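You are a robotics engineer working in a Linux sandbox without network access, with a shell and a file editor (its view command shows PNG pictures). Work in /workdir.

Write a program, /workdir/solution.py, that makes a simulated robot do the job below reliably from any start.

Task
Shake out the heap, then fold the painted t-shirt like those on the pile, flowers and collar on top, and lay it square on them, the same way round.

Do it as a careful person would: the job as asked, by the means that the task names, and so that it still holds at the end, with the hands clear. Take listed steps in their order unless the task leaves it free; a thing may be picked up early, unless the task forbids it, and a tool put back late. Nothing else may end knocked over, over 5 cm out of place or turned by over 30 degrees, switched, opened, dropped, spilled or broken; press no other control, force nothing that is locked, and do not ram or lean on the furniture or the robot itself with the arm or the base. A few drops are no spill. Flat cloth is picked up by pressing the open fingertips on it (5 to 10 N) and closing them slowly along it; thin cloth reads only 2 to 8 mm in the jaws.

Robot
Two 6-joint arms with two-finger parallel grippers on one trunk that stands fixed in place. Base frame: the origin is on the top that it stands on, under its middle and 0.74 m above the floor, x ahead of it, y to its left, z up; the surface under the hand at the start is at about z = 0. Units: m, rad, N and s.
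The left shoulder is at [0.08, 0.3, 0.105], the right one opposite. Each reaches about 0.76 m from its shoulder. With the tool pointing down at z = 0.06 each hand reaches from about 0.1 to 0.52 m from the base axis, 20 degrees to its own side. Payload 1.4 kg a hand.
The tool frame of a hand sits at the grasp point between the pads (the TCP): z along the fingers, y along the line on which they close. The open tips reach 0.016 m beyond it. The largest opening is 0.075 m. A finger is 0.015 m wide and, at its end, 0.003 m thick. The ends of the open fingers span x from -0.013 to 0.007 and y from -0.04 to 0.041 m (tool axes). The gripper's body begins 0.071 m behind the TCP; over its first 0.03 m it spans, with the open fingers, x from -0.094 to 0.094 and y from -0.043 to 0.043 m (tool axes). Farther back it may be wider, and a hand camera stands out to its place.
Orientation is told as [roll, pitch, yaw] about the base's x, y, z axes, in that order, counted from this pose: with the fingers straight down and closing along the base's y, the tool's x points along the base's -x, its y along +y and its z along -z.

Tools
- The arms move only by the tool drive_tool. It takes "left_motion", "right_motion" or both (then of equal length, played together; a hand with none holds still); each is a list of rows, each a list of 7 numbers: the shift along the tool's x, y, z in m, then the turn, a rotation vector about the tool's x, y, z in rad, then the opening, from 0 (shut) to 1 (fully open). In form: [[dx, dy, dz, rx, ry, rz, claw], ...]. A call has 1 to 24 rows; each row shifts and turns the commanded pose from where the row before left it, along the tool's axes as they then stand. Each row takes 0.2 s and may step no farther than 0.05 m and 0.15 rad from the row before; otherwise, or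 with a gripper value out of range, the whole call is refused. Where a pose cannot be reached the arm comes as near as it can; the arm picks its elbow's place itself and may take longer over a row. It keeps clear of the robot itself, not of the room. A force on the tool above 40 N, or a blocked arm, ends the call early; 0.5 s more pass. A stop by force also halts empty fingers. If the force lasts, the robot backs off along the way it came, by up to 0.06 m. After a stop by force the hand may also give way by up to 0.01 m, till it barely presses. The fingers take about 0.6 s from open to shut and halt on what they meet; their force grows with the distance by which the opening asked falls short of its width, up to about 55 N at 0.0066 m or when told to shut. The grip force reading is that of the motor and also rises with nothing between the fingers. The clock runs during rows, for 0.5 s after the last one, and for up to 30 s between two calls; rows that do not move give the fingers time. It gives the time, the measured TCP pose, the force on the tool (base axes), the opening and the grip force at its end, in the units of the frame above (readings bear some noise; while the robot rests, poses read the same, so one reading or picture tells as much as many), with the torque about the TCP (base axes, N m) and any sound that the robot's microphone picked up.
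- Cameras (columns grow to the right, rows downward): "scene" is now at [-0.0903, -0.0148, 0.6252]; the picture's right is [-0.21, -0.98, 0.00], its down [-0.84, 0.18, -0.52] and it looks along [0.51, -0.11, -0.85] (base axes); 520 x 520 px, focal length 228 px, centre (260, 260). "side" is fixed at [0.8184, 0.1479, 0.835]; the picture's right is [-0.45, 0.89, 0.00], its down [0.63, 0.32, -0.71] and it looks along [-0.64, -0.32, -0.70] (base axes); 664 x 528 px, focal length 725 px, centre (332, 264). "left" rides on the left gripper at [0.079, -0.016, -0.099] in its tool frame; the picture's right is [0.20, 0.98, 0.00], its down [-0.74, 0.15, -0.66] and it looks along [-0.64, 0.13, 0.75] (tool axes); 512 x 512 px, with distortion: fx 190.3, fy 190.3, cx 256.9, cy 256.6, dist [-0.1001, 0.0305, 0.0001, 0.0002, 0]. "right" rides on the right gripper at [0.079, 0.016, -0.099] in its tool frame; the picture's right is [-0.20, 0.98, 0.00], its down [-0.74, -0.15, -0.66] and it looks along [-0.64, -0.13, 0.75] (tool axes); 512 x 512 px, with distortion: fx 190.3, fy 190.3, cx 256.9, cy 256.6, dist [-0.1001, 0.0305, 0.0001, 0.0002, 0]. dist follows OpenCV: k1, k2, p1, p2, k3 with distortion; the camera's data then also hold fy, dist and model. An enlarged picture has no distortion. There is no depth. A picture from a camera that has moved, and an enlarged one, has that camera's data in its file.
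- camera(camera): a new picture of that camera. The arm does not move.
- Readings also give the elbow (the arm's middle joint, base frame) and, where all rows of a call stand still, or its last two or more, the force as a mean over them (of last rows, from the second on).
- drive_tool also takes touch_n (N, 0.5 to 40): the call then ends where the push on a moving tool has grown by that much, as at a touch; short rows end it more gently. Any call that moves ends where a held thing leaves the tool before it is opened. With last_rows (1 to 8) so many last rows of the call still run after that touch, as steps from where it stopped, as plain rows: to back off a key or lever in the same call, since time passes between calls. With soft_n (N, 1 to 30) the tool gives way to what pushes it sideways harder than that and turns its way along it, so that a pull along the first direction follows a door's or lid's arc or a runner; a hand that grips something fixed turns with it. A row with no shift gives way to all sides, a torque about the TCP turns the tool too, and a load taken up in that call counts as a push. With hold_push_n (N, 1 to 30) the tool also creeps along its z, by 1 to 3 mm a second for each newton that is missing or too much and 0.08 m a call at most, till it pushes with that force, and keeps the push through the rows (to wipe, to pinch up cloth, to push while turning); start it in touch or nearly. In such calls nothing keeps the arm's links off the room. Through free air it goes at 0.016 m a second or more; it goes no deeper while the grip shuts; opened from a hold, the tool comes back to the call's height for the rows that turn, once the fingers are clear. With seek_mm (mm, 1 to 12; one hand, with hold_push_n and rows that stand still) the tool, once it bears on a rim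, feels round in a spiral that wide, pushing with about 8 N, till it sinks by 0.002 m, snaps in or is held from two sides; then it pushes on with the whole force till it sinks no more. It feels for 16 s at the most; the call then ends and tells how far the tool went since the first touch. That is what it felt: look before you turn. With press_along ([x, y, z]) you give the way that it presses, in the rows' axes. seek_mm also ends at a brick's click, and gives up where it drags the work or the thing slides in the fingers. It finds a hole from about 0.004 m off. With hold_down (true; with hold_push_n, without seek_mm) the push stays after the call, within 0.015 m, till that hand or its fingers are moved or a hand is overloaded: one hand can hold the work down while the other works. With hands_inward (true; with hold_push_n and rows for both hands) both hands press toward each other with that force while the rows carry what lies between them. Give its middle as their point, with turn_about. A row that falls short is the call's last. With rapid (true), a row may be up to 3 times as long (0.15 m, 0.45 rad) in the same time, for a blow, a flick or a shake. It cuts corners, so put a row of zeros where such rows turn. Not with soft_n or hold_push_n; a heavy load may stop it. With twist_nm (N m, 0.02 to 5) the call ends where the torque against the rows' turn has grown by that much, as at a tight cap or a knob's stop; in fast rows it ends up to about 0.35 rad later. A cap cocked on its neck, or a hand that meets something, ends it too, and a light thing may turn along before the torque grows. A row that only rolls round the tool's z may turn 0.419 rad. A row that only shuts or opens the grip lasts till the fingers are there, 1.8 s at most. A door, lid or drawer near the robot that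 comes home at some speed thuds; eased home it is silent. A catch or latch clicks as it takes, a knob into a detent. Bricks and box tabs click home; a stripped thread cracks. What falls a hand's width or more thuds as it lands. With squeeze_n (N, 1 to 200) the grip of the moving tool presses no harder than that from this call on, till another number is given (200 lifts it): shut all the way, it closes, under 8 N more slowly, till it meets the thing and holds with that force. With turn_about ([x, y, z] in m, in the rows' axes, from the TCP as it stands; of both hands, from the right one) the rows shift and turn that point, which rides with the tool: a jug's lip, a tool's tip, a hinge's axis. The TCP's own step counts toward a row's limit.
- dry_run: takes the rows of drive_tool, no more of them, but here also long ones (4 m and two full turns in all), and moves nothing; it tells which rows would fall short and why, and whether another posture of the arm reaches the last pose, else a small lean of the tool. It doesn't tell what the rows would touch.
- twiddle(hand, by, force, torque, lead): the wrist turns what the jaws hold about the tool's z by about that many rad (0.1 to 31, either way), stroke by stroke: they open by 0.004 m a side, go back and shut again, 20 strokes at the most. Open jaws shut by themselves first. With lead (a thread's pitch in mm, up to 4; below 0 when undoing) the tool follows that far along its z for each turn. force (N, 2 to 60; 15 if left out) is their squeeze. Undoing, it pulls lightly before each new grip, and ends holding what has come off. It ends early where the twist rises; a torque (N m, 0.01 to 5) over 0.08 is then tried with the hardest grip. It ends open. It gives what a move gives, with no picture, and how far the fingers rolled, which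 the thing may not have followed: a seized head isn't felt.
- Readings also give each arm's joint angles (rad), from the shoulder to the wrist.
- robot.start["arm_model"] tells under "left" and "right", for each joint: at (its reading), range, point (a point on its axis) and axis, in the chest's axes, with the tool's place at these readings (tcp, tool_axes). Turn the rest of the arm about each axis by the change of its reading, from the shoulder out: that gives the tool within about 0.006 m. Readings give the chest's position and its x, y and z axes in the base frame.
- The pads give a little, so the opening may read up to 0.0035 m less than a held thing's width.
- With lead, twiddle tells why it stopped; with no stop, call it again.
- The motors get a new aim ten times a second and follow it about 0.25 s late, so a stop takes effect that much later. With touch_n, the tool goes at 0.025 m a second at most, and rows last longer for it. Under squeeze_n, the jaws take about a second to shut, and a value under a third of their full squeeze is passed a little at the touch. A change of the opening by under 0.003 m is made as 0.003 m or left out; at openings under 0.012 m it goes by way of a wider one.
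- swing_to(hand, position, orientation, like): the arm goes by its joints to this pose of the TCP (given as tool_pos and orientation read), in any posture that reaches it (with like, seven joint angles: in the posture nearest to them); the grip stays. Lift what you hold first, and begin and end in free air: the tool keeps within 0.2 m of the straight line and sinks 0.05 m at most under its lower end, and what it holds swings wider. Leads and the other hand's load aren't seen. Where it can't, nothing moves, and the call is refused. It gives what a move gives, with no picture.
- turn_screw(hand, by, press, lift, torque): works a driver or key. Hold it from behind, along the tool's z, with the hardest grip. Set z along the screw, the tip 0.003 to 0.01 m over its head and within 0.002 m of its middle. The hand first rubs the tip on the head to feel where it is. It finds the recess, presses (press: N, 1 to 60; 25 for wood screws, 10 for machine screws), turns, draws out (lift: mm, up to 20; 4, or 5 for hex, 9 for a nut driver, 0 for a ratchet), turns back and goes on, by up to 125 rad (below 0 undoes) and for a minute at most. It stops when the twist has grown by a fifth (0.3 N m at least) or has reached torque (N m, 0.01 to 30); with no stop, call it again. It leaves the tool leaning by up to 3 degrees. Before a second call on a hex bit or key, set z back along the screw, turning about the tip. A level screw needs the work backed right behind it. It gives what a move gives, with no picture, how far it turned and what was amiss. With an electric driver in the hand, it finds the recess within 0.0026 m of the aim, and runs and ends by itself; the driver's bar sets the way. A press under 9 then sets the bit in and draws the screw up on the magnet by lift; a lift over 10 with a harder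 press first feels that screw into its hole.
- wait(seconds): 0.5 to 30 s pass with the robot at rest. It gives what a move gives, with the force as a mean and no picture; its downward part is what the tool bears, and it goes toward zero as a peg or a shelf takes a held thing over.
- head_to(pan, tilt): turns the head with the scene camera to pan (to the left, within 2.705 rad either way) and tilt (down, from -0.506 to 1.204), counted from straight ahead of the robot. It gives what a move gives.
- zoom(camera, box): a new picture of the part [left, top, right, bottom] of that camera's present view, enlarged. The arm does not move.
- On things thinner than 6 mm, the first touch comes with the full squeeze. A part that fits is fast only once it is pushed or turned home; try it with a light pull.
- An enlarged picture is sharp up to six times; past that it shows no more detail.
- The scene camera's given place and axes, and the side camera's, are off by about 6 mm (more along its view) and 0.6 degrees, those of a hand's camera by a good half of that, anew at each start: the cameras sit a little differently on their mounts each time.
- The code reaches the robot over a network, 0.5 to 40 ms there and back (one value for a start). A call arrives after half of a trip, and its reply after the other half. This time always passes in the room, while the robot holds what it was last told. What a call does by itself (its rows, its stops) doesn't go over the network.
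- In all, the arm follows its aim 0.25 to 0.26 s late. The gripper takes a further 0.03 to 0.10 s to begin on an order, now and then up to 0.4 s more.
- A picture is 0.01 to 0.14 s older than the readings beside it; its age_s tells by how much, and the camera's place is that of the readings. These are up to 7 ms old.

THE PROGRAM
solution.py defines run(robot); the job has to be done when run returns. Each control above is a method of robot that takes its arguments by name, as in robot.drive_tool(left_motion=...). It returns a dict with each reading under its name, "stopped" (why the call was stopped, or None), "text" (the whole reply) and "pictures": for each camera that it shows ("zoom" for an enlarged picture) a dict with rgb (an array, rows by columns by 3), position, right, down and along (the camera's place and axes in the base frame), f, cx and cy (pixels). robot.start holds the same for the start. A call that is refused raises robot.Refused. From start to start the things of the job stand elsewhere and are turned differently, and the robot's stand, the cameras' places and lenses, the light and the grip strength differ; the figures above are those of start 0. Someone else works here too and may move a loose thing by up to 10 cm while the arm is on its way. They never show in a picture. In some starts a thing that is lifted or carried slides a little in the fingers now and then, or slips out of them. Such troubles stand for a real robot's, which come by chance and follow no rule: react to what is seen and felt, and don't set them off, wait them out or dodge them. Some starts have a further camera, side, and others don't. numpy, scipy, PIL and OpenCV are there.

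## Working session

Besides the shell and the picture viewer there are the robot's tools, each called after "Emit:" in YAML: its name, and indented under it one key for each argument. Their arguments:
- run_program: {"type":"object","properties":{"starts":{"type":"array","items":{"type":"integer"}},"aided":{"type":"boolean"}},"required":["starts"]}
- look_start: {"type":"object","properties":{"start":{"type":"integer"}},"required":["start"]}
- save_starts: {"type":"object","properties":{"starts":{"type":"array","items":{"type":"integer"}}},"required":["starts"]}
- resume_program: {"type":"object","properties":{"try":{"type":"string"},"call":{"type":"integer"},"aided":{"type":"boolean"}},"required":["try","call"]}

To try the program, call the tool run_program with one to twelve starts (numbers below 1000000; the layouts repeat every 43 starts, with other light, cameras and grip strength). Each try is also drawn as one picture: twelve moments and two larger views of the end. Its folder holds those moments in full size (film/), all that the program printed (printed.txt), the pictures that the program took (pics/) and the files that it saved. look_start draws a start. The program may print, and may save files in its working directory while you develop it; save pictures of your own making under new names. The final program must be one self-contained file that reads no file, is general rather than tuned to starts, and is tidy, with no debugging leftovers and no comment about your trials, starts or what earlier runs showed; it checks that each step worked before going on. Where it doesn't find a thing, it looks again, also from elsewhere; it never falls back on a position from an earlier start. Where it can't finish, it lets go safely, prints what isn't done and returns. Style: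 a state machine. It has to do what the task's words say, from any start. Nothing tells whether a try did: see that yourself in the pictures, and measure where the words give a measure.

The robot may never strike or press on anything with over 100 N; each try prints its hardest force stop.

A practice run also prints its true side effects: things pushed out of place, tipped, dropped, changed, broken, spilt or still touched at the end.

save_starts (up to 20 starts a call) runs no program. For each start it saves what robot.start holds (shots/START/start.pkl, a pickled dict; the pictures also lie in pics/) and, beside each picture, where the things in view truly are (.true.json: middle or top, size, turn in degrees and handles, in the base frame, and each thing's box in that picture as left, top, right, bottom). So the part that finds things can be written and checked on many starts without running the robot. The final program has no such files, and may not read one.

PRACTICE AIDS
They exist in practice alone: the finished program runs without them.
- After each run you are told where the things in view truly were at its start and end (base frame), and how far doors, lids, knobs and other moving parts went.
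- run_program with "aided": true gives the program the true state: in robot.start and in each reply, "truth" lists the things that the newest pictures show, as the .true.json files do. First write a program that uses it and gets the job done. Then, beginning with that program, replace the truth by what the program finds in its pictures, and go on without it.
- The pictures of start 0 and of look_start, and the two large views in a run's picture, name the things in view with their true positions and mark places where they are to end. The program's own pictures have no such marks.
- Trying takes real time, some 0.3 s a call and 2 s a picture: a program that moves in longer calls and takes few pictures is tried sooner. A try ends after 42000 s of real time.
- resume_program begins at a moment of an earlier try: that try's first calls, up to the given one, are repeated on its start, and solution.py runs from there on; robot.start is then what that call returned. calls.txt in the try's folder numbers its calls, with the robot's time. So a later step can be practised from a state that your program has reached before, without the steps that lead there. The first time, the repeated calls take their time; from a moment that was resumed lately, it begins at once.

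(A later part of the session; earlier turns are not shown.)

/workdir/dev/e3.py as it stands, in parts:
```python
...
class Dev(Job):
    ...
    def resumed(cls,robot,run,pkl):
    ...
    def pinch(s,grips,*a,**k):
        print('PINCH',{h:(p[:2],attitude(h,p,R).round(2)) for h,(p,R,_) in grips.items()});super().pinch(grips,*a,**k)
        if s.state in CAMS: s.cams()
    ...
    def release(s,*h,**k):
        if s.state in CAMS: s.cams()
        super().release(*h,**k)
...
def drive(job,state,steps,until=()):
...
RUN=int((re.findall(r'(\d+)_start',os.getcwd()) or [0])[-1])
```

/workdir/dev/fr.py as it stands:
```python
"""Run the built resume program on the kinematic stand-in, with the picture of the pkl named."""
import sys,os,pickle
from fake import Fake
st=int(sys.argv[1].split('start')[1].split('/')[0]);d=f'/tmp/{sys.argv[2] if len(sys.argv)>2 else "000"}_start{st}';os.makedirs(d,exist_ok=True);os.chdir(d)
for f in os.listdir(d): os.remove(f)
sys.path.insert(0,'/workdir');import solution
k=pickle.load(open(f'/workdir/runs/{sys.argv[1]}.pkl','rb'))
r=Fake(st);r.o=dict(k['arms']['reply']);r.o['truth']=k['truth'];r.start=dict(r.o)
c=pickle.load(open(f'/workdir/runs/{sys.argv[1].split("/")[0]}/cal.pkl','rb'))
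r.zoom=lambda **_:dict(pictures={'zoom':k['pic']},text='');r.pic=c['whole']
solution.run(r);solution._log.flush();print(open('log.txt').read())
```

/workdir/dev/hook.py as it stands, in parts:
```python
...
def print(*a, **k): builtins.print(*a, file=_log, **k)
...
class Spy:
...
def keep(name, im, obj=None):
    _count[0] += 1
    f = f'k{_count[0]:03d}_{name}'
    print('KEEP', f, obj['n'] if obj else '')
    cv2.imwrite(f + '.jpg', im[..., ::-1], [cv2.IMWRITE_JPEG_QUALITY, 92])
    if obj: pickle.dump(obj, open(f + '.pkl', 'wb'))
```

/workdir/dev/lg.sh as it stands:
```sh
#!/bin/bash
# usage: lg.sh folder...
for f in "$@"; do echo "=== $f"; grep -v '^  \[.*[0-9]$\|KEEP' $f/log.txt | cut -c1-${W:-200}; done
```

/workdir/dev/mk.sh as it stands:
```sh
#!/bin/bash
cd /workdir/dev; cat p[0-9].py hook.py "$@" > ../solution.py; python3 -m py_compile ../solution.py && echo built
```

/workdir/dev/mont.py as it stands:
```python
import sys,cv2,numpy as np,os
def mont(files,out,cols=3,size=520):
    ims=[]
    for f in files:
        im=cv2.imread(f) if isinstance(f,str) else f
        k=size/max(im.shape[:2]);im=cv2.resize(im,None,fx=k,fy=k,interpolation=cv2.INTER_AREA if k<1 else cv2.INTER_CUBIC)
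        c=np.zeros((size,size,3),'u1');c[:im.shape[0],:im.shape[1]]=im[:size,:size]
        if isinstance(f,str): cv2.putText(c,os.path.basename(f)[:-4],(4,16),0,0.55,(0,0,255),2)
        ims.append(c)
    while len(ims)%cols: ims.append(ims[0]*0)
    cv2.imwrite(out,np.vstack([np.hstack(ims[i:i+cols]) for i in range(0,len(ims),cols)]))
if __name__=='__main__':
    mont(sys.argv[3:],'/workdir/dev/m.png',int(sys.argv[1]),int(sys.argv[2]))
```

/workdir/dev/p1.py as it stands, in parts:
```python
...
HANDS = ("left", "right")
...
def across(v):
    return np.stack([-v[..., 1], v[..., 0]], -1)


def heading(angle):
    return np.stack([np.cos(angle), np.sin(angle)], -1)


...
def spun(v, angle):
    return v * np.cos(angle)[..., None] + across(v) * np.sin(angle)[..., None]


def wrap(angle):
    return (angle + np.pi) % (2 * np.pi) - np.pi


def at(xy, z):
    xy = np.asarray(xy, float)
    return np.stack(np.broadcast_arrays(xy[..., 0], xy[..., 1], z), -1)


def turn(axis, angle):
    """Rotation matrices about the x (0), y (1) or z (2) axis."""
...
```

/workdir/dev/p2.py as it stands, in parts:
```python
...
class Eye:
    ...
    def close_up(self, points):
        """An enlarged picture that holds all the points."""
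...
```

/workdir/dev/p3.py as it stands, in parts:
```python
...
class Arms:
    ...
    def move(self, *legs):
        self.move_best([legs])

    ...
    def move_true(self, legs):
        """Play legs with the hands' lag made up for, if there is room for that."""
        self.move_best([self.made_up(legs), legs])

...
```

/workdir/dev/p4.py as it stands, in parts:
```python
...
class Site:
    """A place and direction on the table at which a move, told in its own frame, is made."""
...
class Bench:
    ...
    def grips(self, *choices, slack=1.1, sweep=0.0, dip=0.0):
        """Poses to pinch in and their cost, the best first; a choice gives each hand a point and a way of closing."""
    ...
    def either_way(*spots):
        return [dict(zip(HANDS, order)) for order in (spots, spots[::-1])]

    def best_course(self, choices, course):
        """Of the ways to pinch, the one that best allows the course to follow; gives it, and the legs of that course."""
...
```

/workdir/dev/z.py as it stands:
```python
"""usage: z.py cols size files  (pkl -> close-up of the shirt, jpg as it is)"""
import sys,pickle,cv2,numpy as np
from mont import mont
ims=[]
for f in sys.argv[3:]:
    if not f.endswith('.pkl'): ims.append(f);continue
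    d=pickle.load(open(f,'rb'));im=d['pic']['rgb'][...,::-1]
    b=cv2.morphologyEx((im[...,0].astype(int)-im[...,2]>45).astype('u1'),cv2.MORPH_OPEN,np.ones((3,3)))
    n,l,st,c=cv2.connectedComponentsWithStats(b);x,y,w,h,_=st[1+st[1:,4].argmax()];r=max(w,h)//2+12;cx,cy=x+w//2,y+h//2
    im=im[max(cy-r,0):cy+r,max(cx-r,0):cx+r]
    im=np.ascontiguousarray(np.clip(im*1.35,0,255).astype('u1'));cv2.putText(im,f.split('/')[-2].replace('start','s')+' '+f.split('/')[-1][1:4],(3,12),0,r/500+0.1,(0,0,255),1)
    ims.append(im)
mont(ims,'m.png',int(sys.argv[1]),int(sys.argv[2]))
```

View /workdir/dev/m.png

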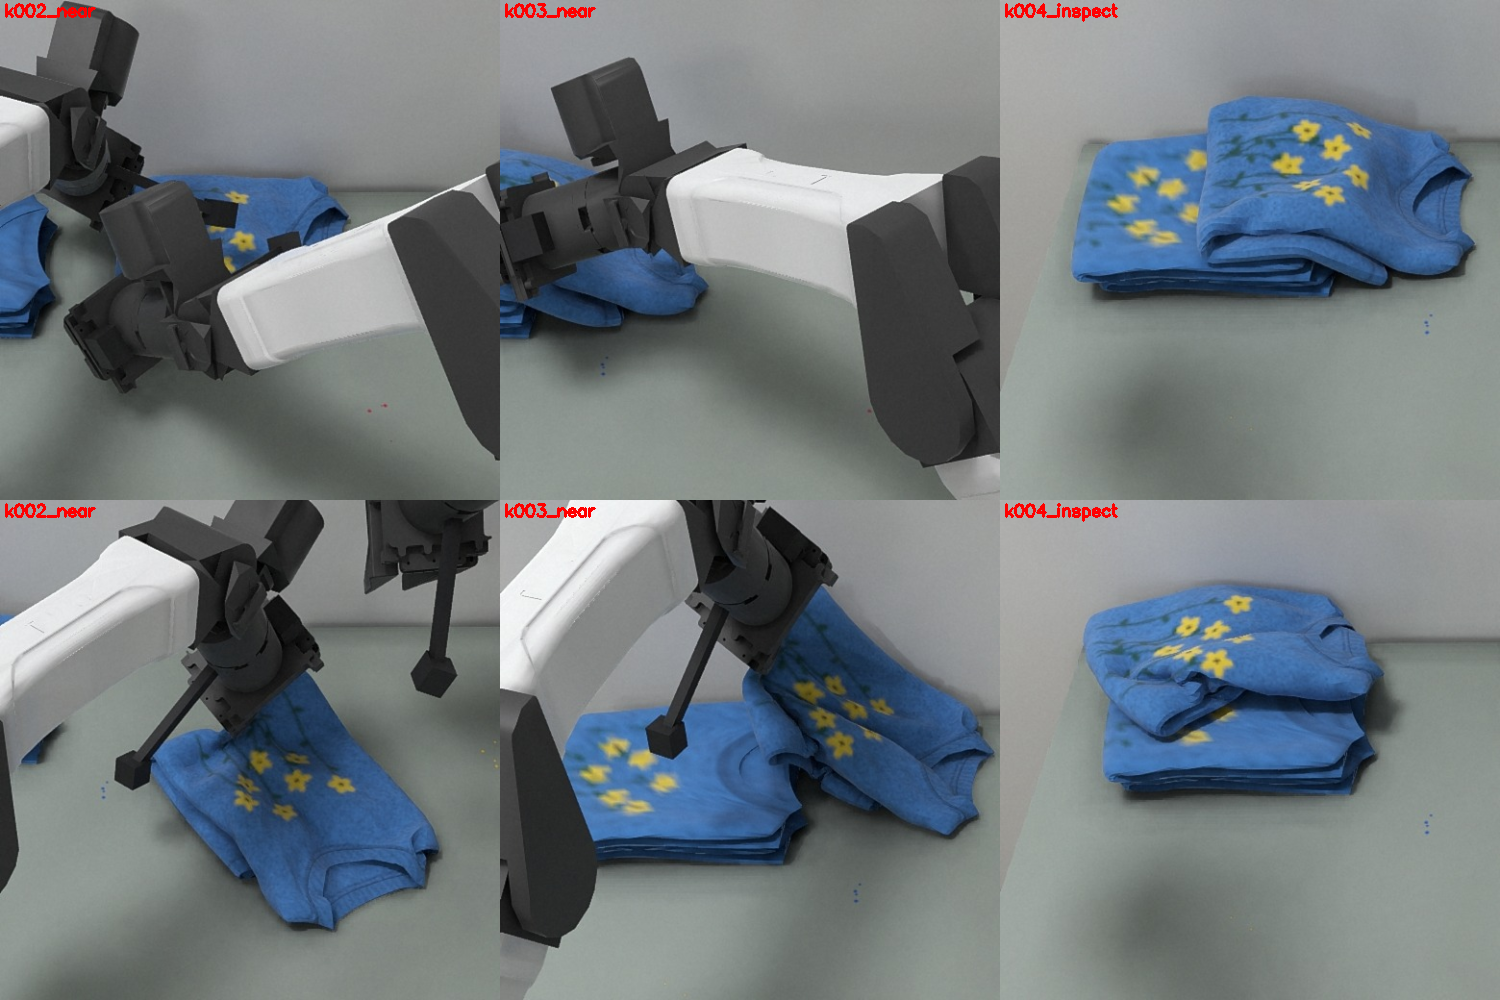

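```bash
cd /workdir/dev && cat > r.py <<'E'
CAMS=()
class T(Dev):
    def near(s,p,r=0.2):
        keep('near',s.eye.close_up([at(p[:2],0.03)+[x,y,0] for x in(-r,r) for y in(-r,r)])['rgb'])
        print('PILE',[(t['centre'],t.get('turn_deg',t.get('turn'))) for t in s.robot.truth if t['name'].startswith('folded')])
    def stack(self):
        Z={50:0.12,51:0.15}.get(RUN,0.12)
        box=self.box;frame=box.frame;pile=self.pile
        goal=Site(pile.middle,frame.angle+wrap(pile.angle-frame.angle));pc=across(heading(pile.angle))
        spots=[(frame([side*(box.width-0.025),-box.length+0.018,0]),-self.collar) for side in(-1,1)]
        entry=pile.middle+0.28*pc;a=0.45*(Z-0.05)
        choices=self.grips(*self.either_way(*spots),slack=0.9)
        for short in (0.0,0.015,0.03,0.045,0.06):
            poses=[(frame.origin,frame.angle,0.025)]+[(frame.origin+f*(entry-frame.origin),frame.angle+min(2*f,1)*(goal.angle-frame.angle),0.025) for f in(0.33,0.67,1)]
            poses+=[(pile.middle+d*pc,goal.angle,z) for d,z in((0.26,0.08),(0.21,Z),(0.14,Z),(short+a,Z),(short+a/3,(Z+0.065)/2),(short,0.065))]
            def course(grips):
                ways={h:np.array([Site(o,a)([*spun(g.point[:2]-frame.origin,-frame.angle),z]) for o,a,z in poses]) for h,g in grips.items()}
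                return ways,{h:[turn(2,a-frame.angle)@g.axes for _,a,_ in poses] for h,g in grips.items()}
            try: grips,legs=self.best_course(choices,course);break
            except Setback: print('short',short)
        self.pinch(grips,0.04)
        self.arms.move(*legs[:6]);self.near(pile.middle)
        self.arms.move_true(legs[6:7]);self.near(pile.middle)
        self.arms.move_true(legs[7:])
        self.release(*HANDS)
        return self.inspect
def run(robot):
    job=T.resumed(Spy(robot),'042_start21','k005_judge')
    drive(job,job.judge,3)
E
./mk.sh e3.py r.py && python3 fr.py 042_start21/k005_judge 050 | cut -c1-220 | grep -v drive_tool; python3 fr.py 042_start21/k005_judge 051 | cut -c1-220 | grep 'course\|short\|fault'
```

```text
built
STATE judge call 160 t 0 wall 2
TRUTH [[0.392, -0.137, 0.015], [0.364, -0.18, 0.006], [0.372, -0.17, 0.019], [0.396, -0.141, 0.012]] [0.428, -0.234, 0.002] 0.3 0.039
LOOK judge  area 0.046 pile [0.623 0.218] 184
KEEP k001_judge 161
BOX [ 0.375 -0.121] 209.0 [0.19  0.24  0.937]
STATE stack call 161 t 0 wall 2
  course 0.9 24.5 0.037 [[0.0, 0.2, -1.8], [0.0, -0.0, -0.2]]
  course 1.5 24.5 0.022 [[-0.0, 0.2, -1.4], [0.0, -0.0, -1.7]]
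  course 1.8 21.0 0.005 [[0.0, 0.1, 1.2], [0.0, 0.1, -1.7]]
PINCH {'left': (array([0.387, 0.002]), array([0.04, 0.1 , 1.2 ])), 'right': (array([ 0.265, -0.065]), array([ 0.02,  0.1 , -1.75]))}
  [lag [-0. -0. -4.] [-6. -6.  4.] tip [0.387 0.003 0.059] [ 0.271 -0.059  0.051] 0
  [lag [ -0.  -1. -24.] [ -6.  -6. -12.] tip [0.379 0.007 0.001] [ 0.255 -0.069 -0.004] 0
  [lag [ -0.  -1. -26.] [ -6.  -6. -13.] tip [0.378 0.007 0.001] [ 0.253 -0.069 -0.004] 0
  [lag [-0. -1. -4.] [-6. -6.  4.] tip [0.387 0.002 0.029] [ 0.265 -0.065  0.021] 0
  [lag [-2.  2. -5.] [-8. -4.  4.] tip [0.696 0.183 0.125] [0.563 0.179 0.116] 0
KEEP k002_near 
PILE [([0.617, 0.208, 0.031], None), ([0.623, 0.204, 0.01], None)]
  [lag [-2.  2. -5.] [-9. -4.  4.] tip [0.688 0.294 0.121] [0.548 0.283 0.12 ] 0
KEEP k003_near 
PILE [([0.617, 0.208, 0.031], None), ([0.623, 0.204, 0.01], None)]
  [lag [-3.  2. -6.] [-9. -4.  4.] tip [0.685 0.325 0.065] [0.546 0.315 0.065] 0
  [lag [-3.  2. -6.] [-9. -4.  4.] tip [0.665 0.347 0.12 ] [0.529 0.272 0.106] 0
STATE inspect call 172 t 20.5 wall 4
  [lag [-3. -0. -6.] [-5. -4.  4.] tip [0.361 0.33  0.161] [ 0.589 -0.192  0.157] 0
FINAL {'name': 'painted t-shirt', 'centre': [0.367, -0.118, 0.014], 'corners': [[0.398, 0.016, 0.009], [0.238, -0.07, 0.015], [0.347, -0.264, 0.017], [0.493, -0.197, 0.013]], 'top_z': 0.039, 'own_corners': [[0.392, -0.13
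  own [array([0.256, 0.337, 0.015]), array([0.288, 0.378, 0.006]), array([0.279, 0.368, 0.019]), array([0.253, 0.341, 0.012]), array([0.228, 0.436, 0.002])]
KEEP k004_inspect 174

  course 0.9 24.3 0.037 [[0.0, 0.2, -1.8], [0.0, -0.0, -0.2]]
  course 1.5 23.8 0.022 [[-0.0, 0.2, -1.4], [0.0, -0.0, -1.7]]
  course 1.8 20.5 0.005 [[0.0, 0.1, 1.2], [0.0, 0.1, -1.7]]
```

Emit:
resume_program:
  try: "042_start21"
  call: 159
  aided: true

```text
start 21: the program ran to its end; ended at 286 s after 14 calls; force stops 0; side effects: none; picture: runs/050_start21/film.png
truly, at the start (base frame, m): painted t-shirt middle [0.194, 0.111, 0.028], its own corners (two of the hem, then the upper outer ends) [[0.147, 0.065, 0.002], [0.237, 0.048, 0.002], [0.276, 0.061, 0.001], [0.1, 0.112, 0.001]], the middle of its top edge [0.26, 0.188, 0.002], 20% lying open; folded blue t-shirt middle [0.613, 0.212, 0.031], turned -176.0 degrees; folded blue t-shirt middle [0.619, 0.207, 0.01], turned -178.0 degrees
truly, at the end (base frame, m): painted t-shirt middle [0.632, 0.232, 0.055], its own corners (two of the hem, then the upper outer ends) [[0.639, 0.198, 0.049], [0.595, 0.163, 0.048], [0.614, 0.18, 0.063], [0.647, 0.194, 0.05]], the middle of its top edge [0.657, 0.107, 0.043], 29% lying open; folded blue t-shirt middle [0.617, 0.208, 0.031], turned -176.0 degrees; folded blue t-shirt middle [0.623, 0.204, 0.01], turned -179.0 degrees; teal painted ornament middle [0.522, -0.405, 0.59], turned 180.0 degrees
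```

Emit:
resume_program:
  try: "042_start21"
  call: 159
  aided: true

```text
start 21: the program ran to its end; ended at 286 s after 14 calls; force stops 0; side effects: none; picture: runs/051_start21/film.png
truly, at the start (base frame, m): painted t-shirt middle [0.194, 0.111, 0.028], its own corners (two of the hem, then the upper outer ends) [[0.147, 0.065, 0.002], [0.237, 0.048, 0.002], [0.276, 0.061, 0.001], [0.1, 0.112, 0.001]], the middle of its top edge [0.26, 0.188, 0.002], 20% lying open; folded blue t-shirt middle [0.613, 0.212, 0.031], turned -176.0 degrees; folded blue t-shirt middle [0.619, 0.207, 0.01], turned -178.0 degrees
truly, at the end (base frame, m): painted t-shirt middle [0.632, 0.243, 0.055], its own corners (two of the hem, then the upper outer ends) [[0.637, 0.228, 0.054], [0.601, 0.188, 0.048], [0.61, 0.178, 0.054], [0.648, 0.211, 0.049]], the middle of its top edge [0.661, 0.113, 0.043], 30% lying open; folded blue t-shirt middle [0.617, 0.209, 0.031], turned -176.0 degrees; folded blue t-shirt middle [0.623, 0.204, 0.01], turned -179.0 degrees; teal painted ornament middle [0.522, -0.405, 0.59], turned 180.0 degrees
```

```bash
cd /workdir/dev && for r in 050 051; do W=260 ./lg.sh ../runs/$r* | grep -v '^TRUTH\|^LOOK'; done; grep -h 'lag\|!!' ../runs/050*/log.txt | cut -c1-200; python3 z.py 3 500 ../runs/050*/k00[2-9]*.jpg ../runs/051*/k00[2-9]*.jpg
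```

```text
=== ../runs/050_start21
STATE judge call 160 t 0 wall 2
BOX [ 0.375 -0.121] 209.0 [0.19  0.24  0.936]
STATE stack call 161 t 0 wall 3
  course 0.9 24.5 0.037 [[0.0, 0.2, -1.8], [0.0, -0.0, -0.2]]
  course 1.5 24.5 0.022 [[-0.0, 0.2, -1.4], [0.0, -0.0, -1.7]]
  course 1.8 20.9 0.005 [[0.0, 0.1, 1.2], [0.0, 0.1, -1.7]]
PINCH {'left': (array([0.387, 0.002]), array([0.04, 0.1 , 1.2 ])), 'right': (array([ 0.265, -0.065]), array([ 0.02,  0.1 , -1.74]))}
PILE [([0.617, 0.208, 0.031], None), ([0.623, 0.204, 0.01], None)]
PILE [([0.617, 0.208, 0.031], None), ([0.623, 0.204, 0.01], None)]
STATE inspect call 172 t 283.6 wall 192
FINAL {'name': 'painted t-shirt', 'centre': [0.632, 0.232, 0.055], 'corners': [[0.709, 0.335, 0.045], [0.532, 0.328, 0.052], [0.57, 0.105, 0.057], [0.739, 0.132, 0.031]], 'top_z': 0.086, 'own_corners': [[0.639, 0.198, 0.049], [0.595, 0.163, 0.048], [0.614, 0.1
  own [array([-0.015,  0.021,  0.049]), array([0.032, 0.053, 0.048]), array([0.011, 0.037, 0.063]), array([-0.023,  0.026,  0.05 ]), array([-0.026,  0.113,  0.043])]
=== ../runs/051_start21
STATE judge call 160 t 0 wall 2
BOX [ 0.375 -0.121] 209.0 [0.19  0.24  0.936]
STATE stack call 161 t 0 wall 4
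  course 0.9 24.3 0.037 [[0.0, 0.2, -1.8], [0.0, -0.0, -0.2]]
  course 1.5 23.8 0.022 [[-0.0, 0.2, -1.4], [0.0, -0.0, -1.7]]
  course 1.8 20.4 0.005 [[0.0, 0.1, 1.2], [0.0, 0.1, -1.7]]
PINCH {'left': (array([0.387, 0.002]), array([0.04, 0.1 , 1.2 ])), 'right': (array([ 0.265, -0.065]), array([ 0.02,  0.1 , -1.74]))}
PILE [([0.617, 0.208, 0.031], None), ([0.623, 0.204, 0.01], None)]
PILE [([0.617, 0.208, 0.031], None), ([0.623, 0.204, 0.01], None)]
STATE inspect call 172 t 283.8 wall 185
FINAL {'name': 'painted t-shirt', 'centre': [0.632, 0.243, 0.055], 'corners': [[0.703, 0.344, 0.053], [0.534, 0.341, 0.043], [0.554, 0.115, 0.051], [0.742, 0.139, 0.033]], 'top_z': 0.093, 'own_corners': [[0.637, 0.228, 0.054], [0.601, 0.188, 0.048], [0.61, 0.1
  own [array([-0.015, -0.009,  0.054]), array([0.024, 0.028, 0.048]), array([0.015, 0.039, 0.054]), array([-0.025,  0.009,  0.049]), array([-0.031,  0.108,  0.043])]
  [lag [ 1. -0. -5.] [-7. -5.  0.] tip [0.386 0.002 0.06 ] [ 0.271 -0.06   0.055] 0
  [lag [ -5.   5. -28.] [-19. -10. -23.] tip [0.386 0.001 0.005] [ 0.267 -0.064  0.007] 0
  [lag [ -4.   5. -30.] [-31. -25. -25.] tip [0.383 0.002 0.005] [ 0.278 -0.049  0.008] 0
  [lag [ 8.  1. -2.] [-15. -10.   4.] tip [0.381 0.001 0.027] [ 0.273 -0.06   0.021] 0
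  [lag [3. 6. 6.] [-15.   5.  -0.] tip [0.692 0.18  0.114] [0.57 0.17 0.12] 0
  [lag [5. 6. 4.] [-22.  11.  -2.] tip [0.685 0.294 0.122] [0.557 0.277 0.122] 0
  [lag [ 8.  5. -1.] [-28.  13. -13.] tip [0.682 0.326 0.07 ] [0.561 0.313 0.076] 0
  [lag [1. 1. 7.] [-6. -1.  3.] tip [0.669 0.352 0.117] [0.523 0.284 0.101] 0
  [lag [-4. -0. -7.] [-5. -6.  6.] tip [0.362 0.33  0.162] [ 0.589 -0.189  0.155] 0
```

View /workdir/dev/m.png

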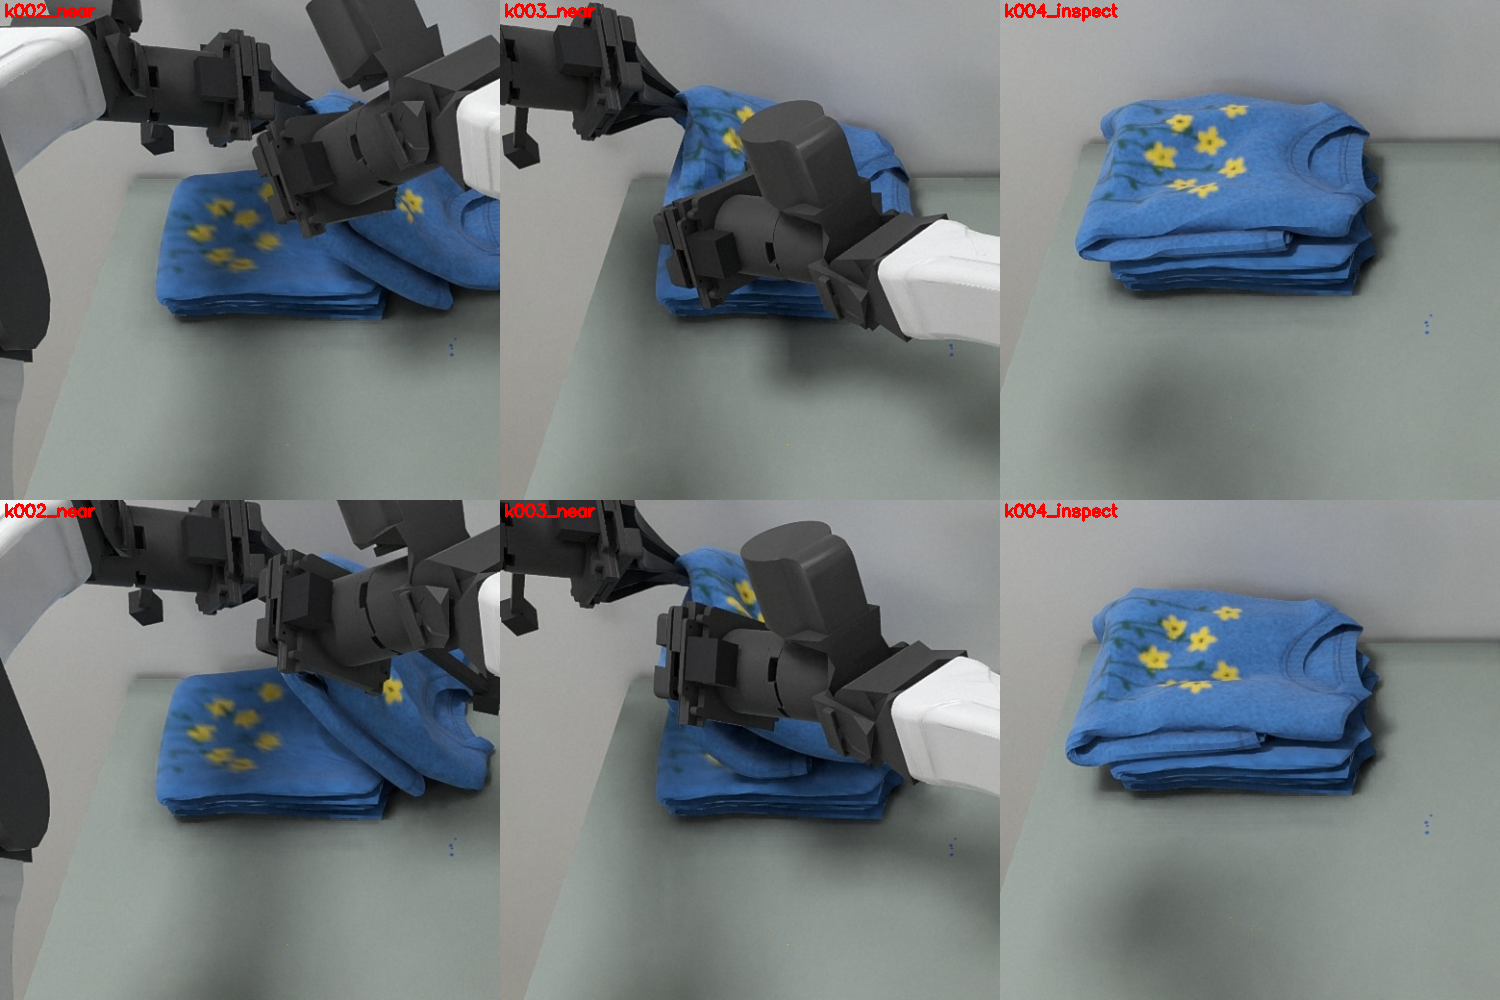

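```bash
cd /workdir/dev && ls ../runs/042_start21 && (grep -n -A22 'def fold(' old_p4b.txt | head -40); cat t31.py t15.py fake.py sub.py lib.py
```

```text
cal.pkl
calls.txt
film
film.png
k001_judge.jpg
k001_judge.pkl
k002_cams.jpg
k003_near.jpg
k004_cams.jpg
k005_judge.jpg
k005_judge.pkl
log.txt
pics
printed.txt
solution.py
246:    def fold(self, choices, target, arch, opening=0.04, outward=np.zeros(2)):
247-        """Pinch the cloth, carry the pinched points over in an arch to their targets, and let go."""
248-        angles = np.radians([0, 40, 70, 100, 130, 155, 180])[:, None]
249-        shares = (1 - np.cos(angles)) / 2
250-        start = sum(point for point, _ in choices[0][0].values()) / 2
251-        onward = unit((target(start) - start)[:2])
252-        leaning = Rotation.from_rotvec(0.8 * shares * at(across(onward), 0)).as_matrix()
253-
254-        def course(grips):
255-            shifts = {hand: target(point) - point for hand, (point, _) in grips.items()}
256-            return ({hand: grips[hand][0] + shares * shift + (0.02 + arch * np.sin(angles) * norm(shift) / 2) * UP for hand, shift in shifts.items()},
257-                    {hand: leaning @ axes for hand, (_, axes) in grips.items()})
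258-
259-        grips, legs = self.best_course(choices, course)
260-        self.pinch(grips, opening, outward)
261-        self.arms.move(*legs[:-1])
262-        self.arms.move_true(legs[-1:])
263-        self.check_hold()
264-        self.release(*HANDS, stroke=0.022 * onward)
265-
266-    def put_down(self):
267-        """Lower whatever the hands hold toward the middle of the table and let it go."""
268-        arms = self.arms
from t15 import *
import sys,builtins,io,contextlib
for s in map(int,sys.argv[1:]):
    j,_=world(s)
    for h in HANDS: j.arms.sent[h]=(np.array([0.35,0.33*SIDE[h],0.16]),DOWN)
    for hem in("right",):
        got=[];j.site=lambda *a:(got.append(Bench.site(j,*a)),got[-1])[1]
        t=time.process_time();j.plan_spread(hem);t=time.process_time()-t;S,c=got[0];top=-SIDE[hem];collar=top*across(heading(S.angle))
        j.collar=collar;sp=lambda y:[(S([sd*top*0.075,y*top,0]),collar*np.sign(y)+sd*top*heading(S.angle)) for sd in(-1,1)]
        def tl(G):
            o=[]
            for h in HANDS:
                side=unit(G[h].point-G[OTHER[h]].point)[:2];end=collar*np.sign((G[h].point[:2]-S.origin)@collar);d=G[h].axes[:2,1]
                o.append('%.1f/%d'%(np.arccos(-G[h].axes[2,2]),round((np.degrees(np.arctan2(d@side,d@end))+45)%180-45)))
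            return ' '.join(o)
        out=[]
        def pin(g,*a): out.append(tl(g));raise Setback('')
        j.pinch=pin;buf=io.StringIO()
        with contextlib.redirect_stdout(buf):
            try: j.fold(j.grips(*j.either_way(*sp(0.195))),lambda p:p+at(-0.405*collar+0.1*((p[:2]-S.origin)@across(collar))*across(collar),0.015),0.55)
            except Setback as e: out.append(str(e)[:9])
            try: out.append(tl(j.best_course(setattr(j,"collar",-collar) or j.grips({h:sp(-0.195)[sd<0] for h,sd in j.pile_sides().items()},slack=0.9,sweep=0.03),j.carry_course)[0]))
            except Setback as e: out.append(str(e)[:9])
        builtins.print(s,hem[0],S.origin.round(2),'dir',int(np.degrees(bearing(collar))),'site %.1f cpu %d'%(c,t),out,[' '.join(l.split()[1:4]) for l in buf.getvalue().split('\n') if l][-1:])
exec(open('lib.py').read())
import time
class Stub: pass
def world(s):
    st=load(f'../shots/{s}/start.pkl');r=Stub();r.start=st
    room,_=find_table(st['pictures']['scene'])
    t=true_pile(s);p=Pile.__new__(Pile);p.middle=np.array(t['centre'][:2]);p.size=np.array([0.189,0.229]);p.angle=np.radians(t['yaw'])
    b=Job.__new__(Job);b.room=room;b.grid=Eye.GRID;e=Eye.__new__(Eye);e.room=room;e.whole=st['pictures']['scene'];e.error=np.zeros(6);b.eye=e;b.arms=Arms(r,e);b.reach=Reach(room);room.pile=p;b.holding=set();b.pile=p
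    return b,t
if __name__=='__main__':
  for s in range(33):
    b,t=world(s)
    o=np.argsort(bearing(b.room.normals))
    print(s,b.pile.middle,np.degrees(b.pile.angle).round(),[(int(np.degrees(bearing(b.room.normals[k]))),round(b.room.offsets[k],2),'W' if b.room.walled[k] else '') for k in o if b.room.normals[k,0]>-0.5].__repr__().replace('np.float64',''),[round(float(b.room.clearance(b.arms.balls(h))),3) for h in HANDS])
"""A kinematic stand-in robot for catching plain programming errors before a real try."""
import pickle,sys,os,numpy as np,cv2
from scipy.spatial.transform import Rotation as Rot
class Fake:
    class Refused(Exception): pass
    def __init__(s,start,pic=None):
        s.start=pickle.load(open(f'/workdir/shots/{start}/start.pkl','rb'));s.start['truth']=__import__('json').load(open(f'/workdir/shots/{start}/pics/000_scene.true.json'))['things'];s.o=dict(s.start);s.pic=pic or s.start['pictures']['scene'];s.t=0;g=sorted(__import__('glob').glob(f'/workdir/runs/*_start{start}/k002_heap.pkl'));s.pic=pickle.load(open(g[0],'rb'))['pic'] if g else s.pic;s.cmd={}
    def head_to(s,**k): return dict(s.o)
    def wait(s,**k): return dict(s.o)
    def camera(s,**k): return dict(pictures={k['camera']:s.pic},text='')
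    def zoom(s,camera,box):
        k=520/(box[2]-box[0]);p=dict(s.pic)
        p['rgb']=cv2.warpAffine(p['rgb'],np.array([[k,0,-box[0]*k],[0,k,-box[1]*k]]),(520,520));p['f']*=k;p['cx']=(p['cx']-box[0])*k;p['cy']=(p['cy']-box[1])*k
        return dict(pictures={'zoom':p},text='')
    def drive_tool(s,**k):
        D=np.diag([-1.,1,-1]);m=3 if k.get('rapid') else 1
        for h in('left','right'):
            if h+'_motion' not in k: continue
            p=np.array(s.cmd.get(h,s.o[h+'_tool_pos']));R=Rot.from_euler('xyz',s.o[h+'_orientation']).as_matrix()@D
            assert 1<=len(k[h+'_motion'])<=24
            for r in k[h+'_motion']:
                assert np.linalg.norm(r[:3])<=0.05*m and np.linalg.norm(r[3:6])<=0.15*m,r
                p=p+R@r[:3];R=R@Rot.from_rotvec(r[3:6]).as_matrix()
            
            s.cmd[h]=p.copy();p[2]=max(p[2],0.016);s.o[h+'_tool_pos']=p.round(4).tolist();s.o[h+'_orientation']=Rot.from_matrix(R@D).as_euler('xyz').tolist();s.o[h+'_grip_width']=round(max(0.003,r[6]*0.075),4)
            n=len(k[h+'_motion'])
        s.t+=0.5+0.2*n;s.o['clock']=round(s.t,1)
        return dict(s.o)
if __name__=='__main__':
    st=int(sys.argv[1]);d=f'/tmp/fake_start{st}';os.makedirs(d,exist_ok=True);os.chdir(d)
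    for f in os.listdir(d): os.remove(f)
    sys.path.insert(0,'/workdir');import solution
    solution.run(Fake(st))
def sub(f,*pairs):
    s=open(f).read()
    for a,b in zip(pairs[::2],pairs[1::2]):
        assert s.count(a)==1,(f,a,s.count(a));s=s.replace(a,b)
    open(f,'w').write(s)
def cut(f,a,b,new):
    s=open(f).read();i=s.index(a);k=s.index(b,i) if b else len(s)
    open(f,'w').write(s[:i]+new+s[k:])
import pickle,sys,glob,json,os
for f in sorted(glob.glob('/workdir/dev/p[0-9].py')): exec(open(f).read())
from mont import mont
np.set_printoptions(precision=3,suppress=True,linewidth=200)
def mkeye(run):
    d=pickle.load(open(run+'/cal.pkl','rb'));e=Eye.__new__(Eye)
    e.error,e.table_blue,e.whole=d['err'],d['tb'],d['whole'];r=d['room'];e.room=Room(r['normals'],r['offsets'],r['walled'])
    return e
def load(f): return pickle.load(open(f,'rb'))
def start_of(r): return int(r.rstrip('/').split('start')[-1])
def true_pile(s): return max([t for t in json.load(open(f'/workdir/shots/{s}/pics/000_scene.true.json'))['things'] if t['name'].startswith('folded')],key=lambda t:t['centre'][2])
```

```bash
cd /workdir/dev && grep -A24 'def fold(' ../runs/042_start21/solution.py; grep -A18 'def fold_half(' ../runs/042_start21/solution.py | head -60; tail -30 ../runs/042_start21/solution.py; python3 t15.py; nproc; free -g
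```

```text
    def fold(self, choices, target, arch, twist=0.0, opening=0.04):
        """Pinch the cloth, carry the pinched points over in an arch to their targets, and let go."""
        angles = np.radians([0, 40, 70, 100, 130, 155, 180])[:, None]
        shares = (1 - np.cos(angles)) / 2
        start = sum(grip.point for grip in choices[0][0].values()) / 2
        onward = unit(sum(target(grip.point) - grip.point for grip in choices[0][0].values())[:2])
        leaning = Rotation.from_rotvec(0.8 * shares * at(across(onward), 0)).as_matrix()

        def course(grips):
            shifts = {hand: target(grip.point) - grip.point for hand, grip in grips.items()}
            return ({hand: grips[hand].point + shares * shift + (0.02 + arch * np.sin(angles) * norm(shift) / 2) * UP for hand, shift in shifts.items()},
                    {hand: leaning @ turn(2, twist * shares[:, 0] ** 0.5 * np.sign((grip.point - start)[:2] @ across(onward))) @ grip.axes
                     for hand, grip in grips.items()})

        grips, legs = self.best_course(choices, course)
        self.pinch(grips, opening)
        self.arms.move(*legs[:-1])
        self.arms.move_true(legs[-1:])
        self.check_hold()
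        self.release(*HANDS, stroke=0.015 * onward)

    def put_down(self):
        """Lower whatever the hands hold toward the middle of the table and let it go."""
        arms = self.arms
        heres = {hand: arms.aim(hand)[0] for hand in self.holding}
    def fold_half(self):
        """Fold the collar down onto the hem, by the two ends of the neckline."""
        frame, spots = self.box.frame, []
        rim = spun(self.eye.at_height(self.sight.rim, 0.003) - frame.origin, -frame.angle)
        for side in (-1, 1):
            x, y = max(rim[np.abs(side * rim[:, 0] - 0.055) < 0.03], key=lambda point: point[1])
            spots.append((frame([x + side * 0.005, y - 0.017, 0]), spun(np.array([side, 0.6]), frame.angle)))
        beside = (spots[0][0] + spots[1][0])[:2] / 2 @ heading(frame.angle)

        def target(point):
            return frame([1.06 * (point[:2] @ heading(frame.angle) - beside), -self.box.length, 0.015])

        self.folds = 3
        self.fold(self.grips(*self.either_way(*spots)), target, 0.55, opening=0.03)
        return self.judge

    def pile_sides(self):
        """The side of the pile that each hand takes, so that neither has to reach farther than it must."""
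        corners = {side: Site(self.pile.middle, self.pile.angle)([0.075 * side, -0.1, 0])[:2] for side in (1, -1)}
    finally:
        if _faults[-1][0]>0.004: print('  faults',[f for f,_ in _faults],_faults[0][1])
def _played(s,ways,*a):
    _play(s,ways,*a);print('  [lag',*[(1000*(s.aim(h)[0]-s.pose(h)[0])).round() for h in ways],'tip',*[s.pose(h)[0] for h in ways],0)
Arms.plan,Arms.choose,Arms.play=_logged,_moved,_played
SNAP=True;CAMS=()
def drive(job,state,steps,until=()):
    import traceback
    for _ in range(steps):
        if state is None or state.__name__ in until: break
        job.state=state.__name__;print('STATE',job.state,'call',job.robot.n,'t',job.robot.clock,'wall',round(time.time()-job.robot.t0))
        try: state=state()
        except Setback as e:
            print('SETBACK',e);job.failed.append(state);state=job.recover if job.failed.count(job.recover)<3 else None
        except Exception:
            print(traceback.format_exc());break
        if time.time()-job.robot.t0>WALL and job.state=='judge': break
WALL=6000
RUN=int((re.findall(r'(\d+)_start',os.getcwd()) or [0])[-1])
CAMS=('fold_half',)
class T(Dev):
    def release(s,*h,**k):
        if s.state=='fold_half':
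            print('ATT',[attitude(x,*s.arms.aim(x)).round(1) for x in h]);s.near()
        super().release(*h,**k)
    def near(s):
        keep('near',s.eye.close_up([at(s.box.frame.origin-0.1*s.collar,0.03)+[x,y,0] for x in(-.13,.13) for y in(-.13,.13)])['rgb'])
def run(robot):
    job=T.resumed(Spy(robot),'038_start21','k004_judge')
    drive(job,job.judge,3,('stack',))
0 [ 0.589 -0.306] 146.0 [(-45, (0.82), 'W'), (44, (0.44), '')] [0.54, 0.14]
1 [ 0.513 -0.234] 154.0 [(-44, (0.76), 'W'), (45, (0.44), '')] [0.476, 0.084]
2 [0.542 0.139] 162.0 [(-90, (0.45), 'W'), (0, (0.76), 'W'), (90, (0.4), '')] [0.17, 0.012]
3 [0.558 0.186] 147.0 [(-89, (0.46), 'W'), (1, (0.76), 'W'), (91, (0.38), '')] [0.158, 0.013]
4 [0.537 0.2  ] -168.0 [(-90, (0.44), 'W'), (0, (0.76), 'W'), (90, (0.39), '')] [0.164, 0.007]
5 [0.59  0.162] -172.0 [(-89, (0.44), 'W'), (0, (0.74), 'W'), (90, (0.38), '')] [0.142, 0.008]
6 [0.52  0.153] -153.0 [(-88, (0.44), 'W'), (1, (0.78), 'W'), (91, (0.4), '')] [0.175, 0.007]
7 [ 0.487 -0.223] 110.0 [(-44, (0.78), 'W'), (45, (0.44), '')] [0.499, 0.107]
8 [0.56  0.184] -155.0 [(-89, (0.44), 'W'), (0, (0.76), 'W'), (90, (0.4), '')] [0.165, 0.008]
9 [0.496 0.227] 166.0 [(-88, (0.43), 'W'), (1, (0.76), 'W'), (91, (0.4), '')] [0.155, 0.001]
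10 [0.519 0.132] -150.0 [(-89, (0.44), 'W'), (0, (0.75), 'W'), (90, (0.4), '')] [0.15, 0.004]
11 [0.38  0.403] -131.0 [(-45, (0.6), 'W'), (44, (0.81), 'W')] [0.139, 0.028]
12 [0.568 0.194] -147.0 [(-89, (0.44), 'W'), (1, (0.74), 'W'), (91, (0.4), '')] [0.133, 0.005]
13 [0.378 0.366] -151.0 [(-45, (0.62), 'W'), (45, (0.71), 'W')] [0.056, 0.027]
14 [0.561 0.135] -172.0 [(-90, (0.44), 'W'), (0, (0.74), 'W'), (90, (0.4), '')] [0.147, 0.007]
15 [ 0.512 -0.183] 121.0 [(-44, (0.74), 'W'), (45, (0.43), '')] [0.464, 0.077]
16 [ 0.535 -0.264] 153.0 [(-44, (0.76), 'W'), (46, (0.44), '')] [0.477, 0.093]
17 [ 0.49  -0.306] 134.0 [(-44, (0.74), 'W'), (46, (0.4), '')] [0.454, 0.072]
18 [ 0.604 -0.247] 135.0 [(-44, (0.76), 'W'), (46, (0.45), '')] [0.478, 0.093]
19 [ 0.511 -0.262] 145.0 [(-44, (0.82), 'W'), (45, (0.44), '')] [0.54, 0.147]
20 [ 0.506 -0.16 ] 131.0 [(-45, (0.7), 'W'), (45, (0.4), '')] [0.419, 0.041]
21 [0.613 0.212] -176.0 [(-89, (0.45), 'W'), (1, (0.79), 'W'), (91, (0.4), '')] [0.178, 0.01]
22 [0.578 0.167] 159.0 [(-90, (0.46), 'W'), (0, (0.76), 'W'), (90, (0.38), '')] [0.168, 0.015]
23 [ 0.534 -0.173] 129.0 [(-45, (0.76), 'W'), (45, (0.44), '')] [0.488, 0.094]
24 [0.544 0.156] -167.0 [(-89, (0.42), 'W'), (1, (0.74), 'W'), (91, (0.4), '')] [0.144, 0.001]
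25 [0.564 0.126] -161.0 [(-88, (0.44), 'W'), (1, (0.77), 'W'), (91, (0.4), '')] [0.165, 0.006]
26 [0.549 0.212] 178.0 [(-88, (0.44), 'W'), (1, (0.74), 'W'), (91, (0.38), '')] [0.137, 0.006]
27 [0.559 0.175] -165.0 [(-90, (0.44), 'W'), (0, (0.74), 'W'), (90, (0.4), '')] [0.146, 0.005]
28 [0.52  0.212] -173.0 [(-89, (0.44), 'W'), (0, (0.76), 'W'), (90, (0.4), '')] [0.155, 0.004]
29 [0.548 0.177] 161.0 [(-89, (0.46), 'W'), (0, (0.79), 'W'), (90, (0.4), '')] [0.189, 0.013]
30 [0.509 0.221] -160.0 [(-89, (0.46), 'W'), (1, (0.76), 'W'), (91, (0.4), '')] [0.157, 0.012]
31 [0.524 0.187] 147.0 [(-89, (0.45), 'W'), (0, (0.76), 'W'), (90, (0.4), '')] [0.164, 0.011]
32 [ 0.612 -0.22 ] 126.0 [(-44, (0.76), 'W'), (45, (0.44), '')] [0.478, 0.089]
2
               total        used        free      shared  buff/cache   available
Mem:               3           0           3           0           0           3
Swap:              0           0           0
```

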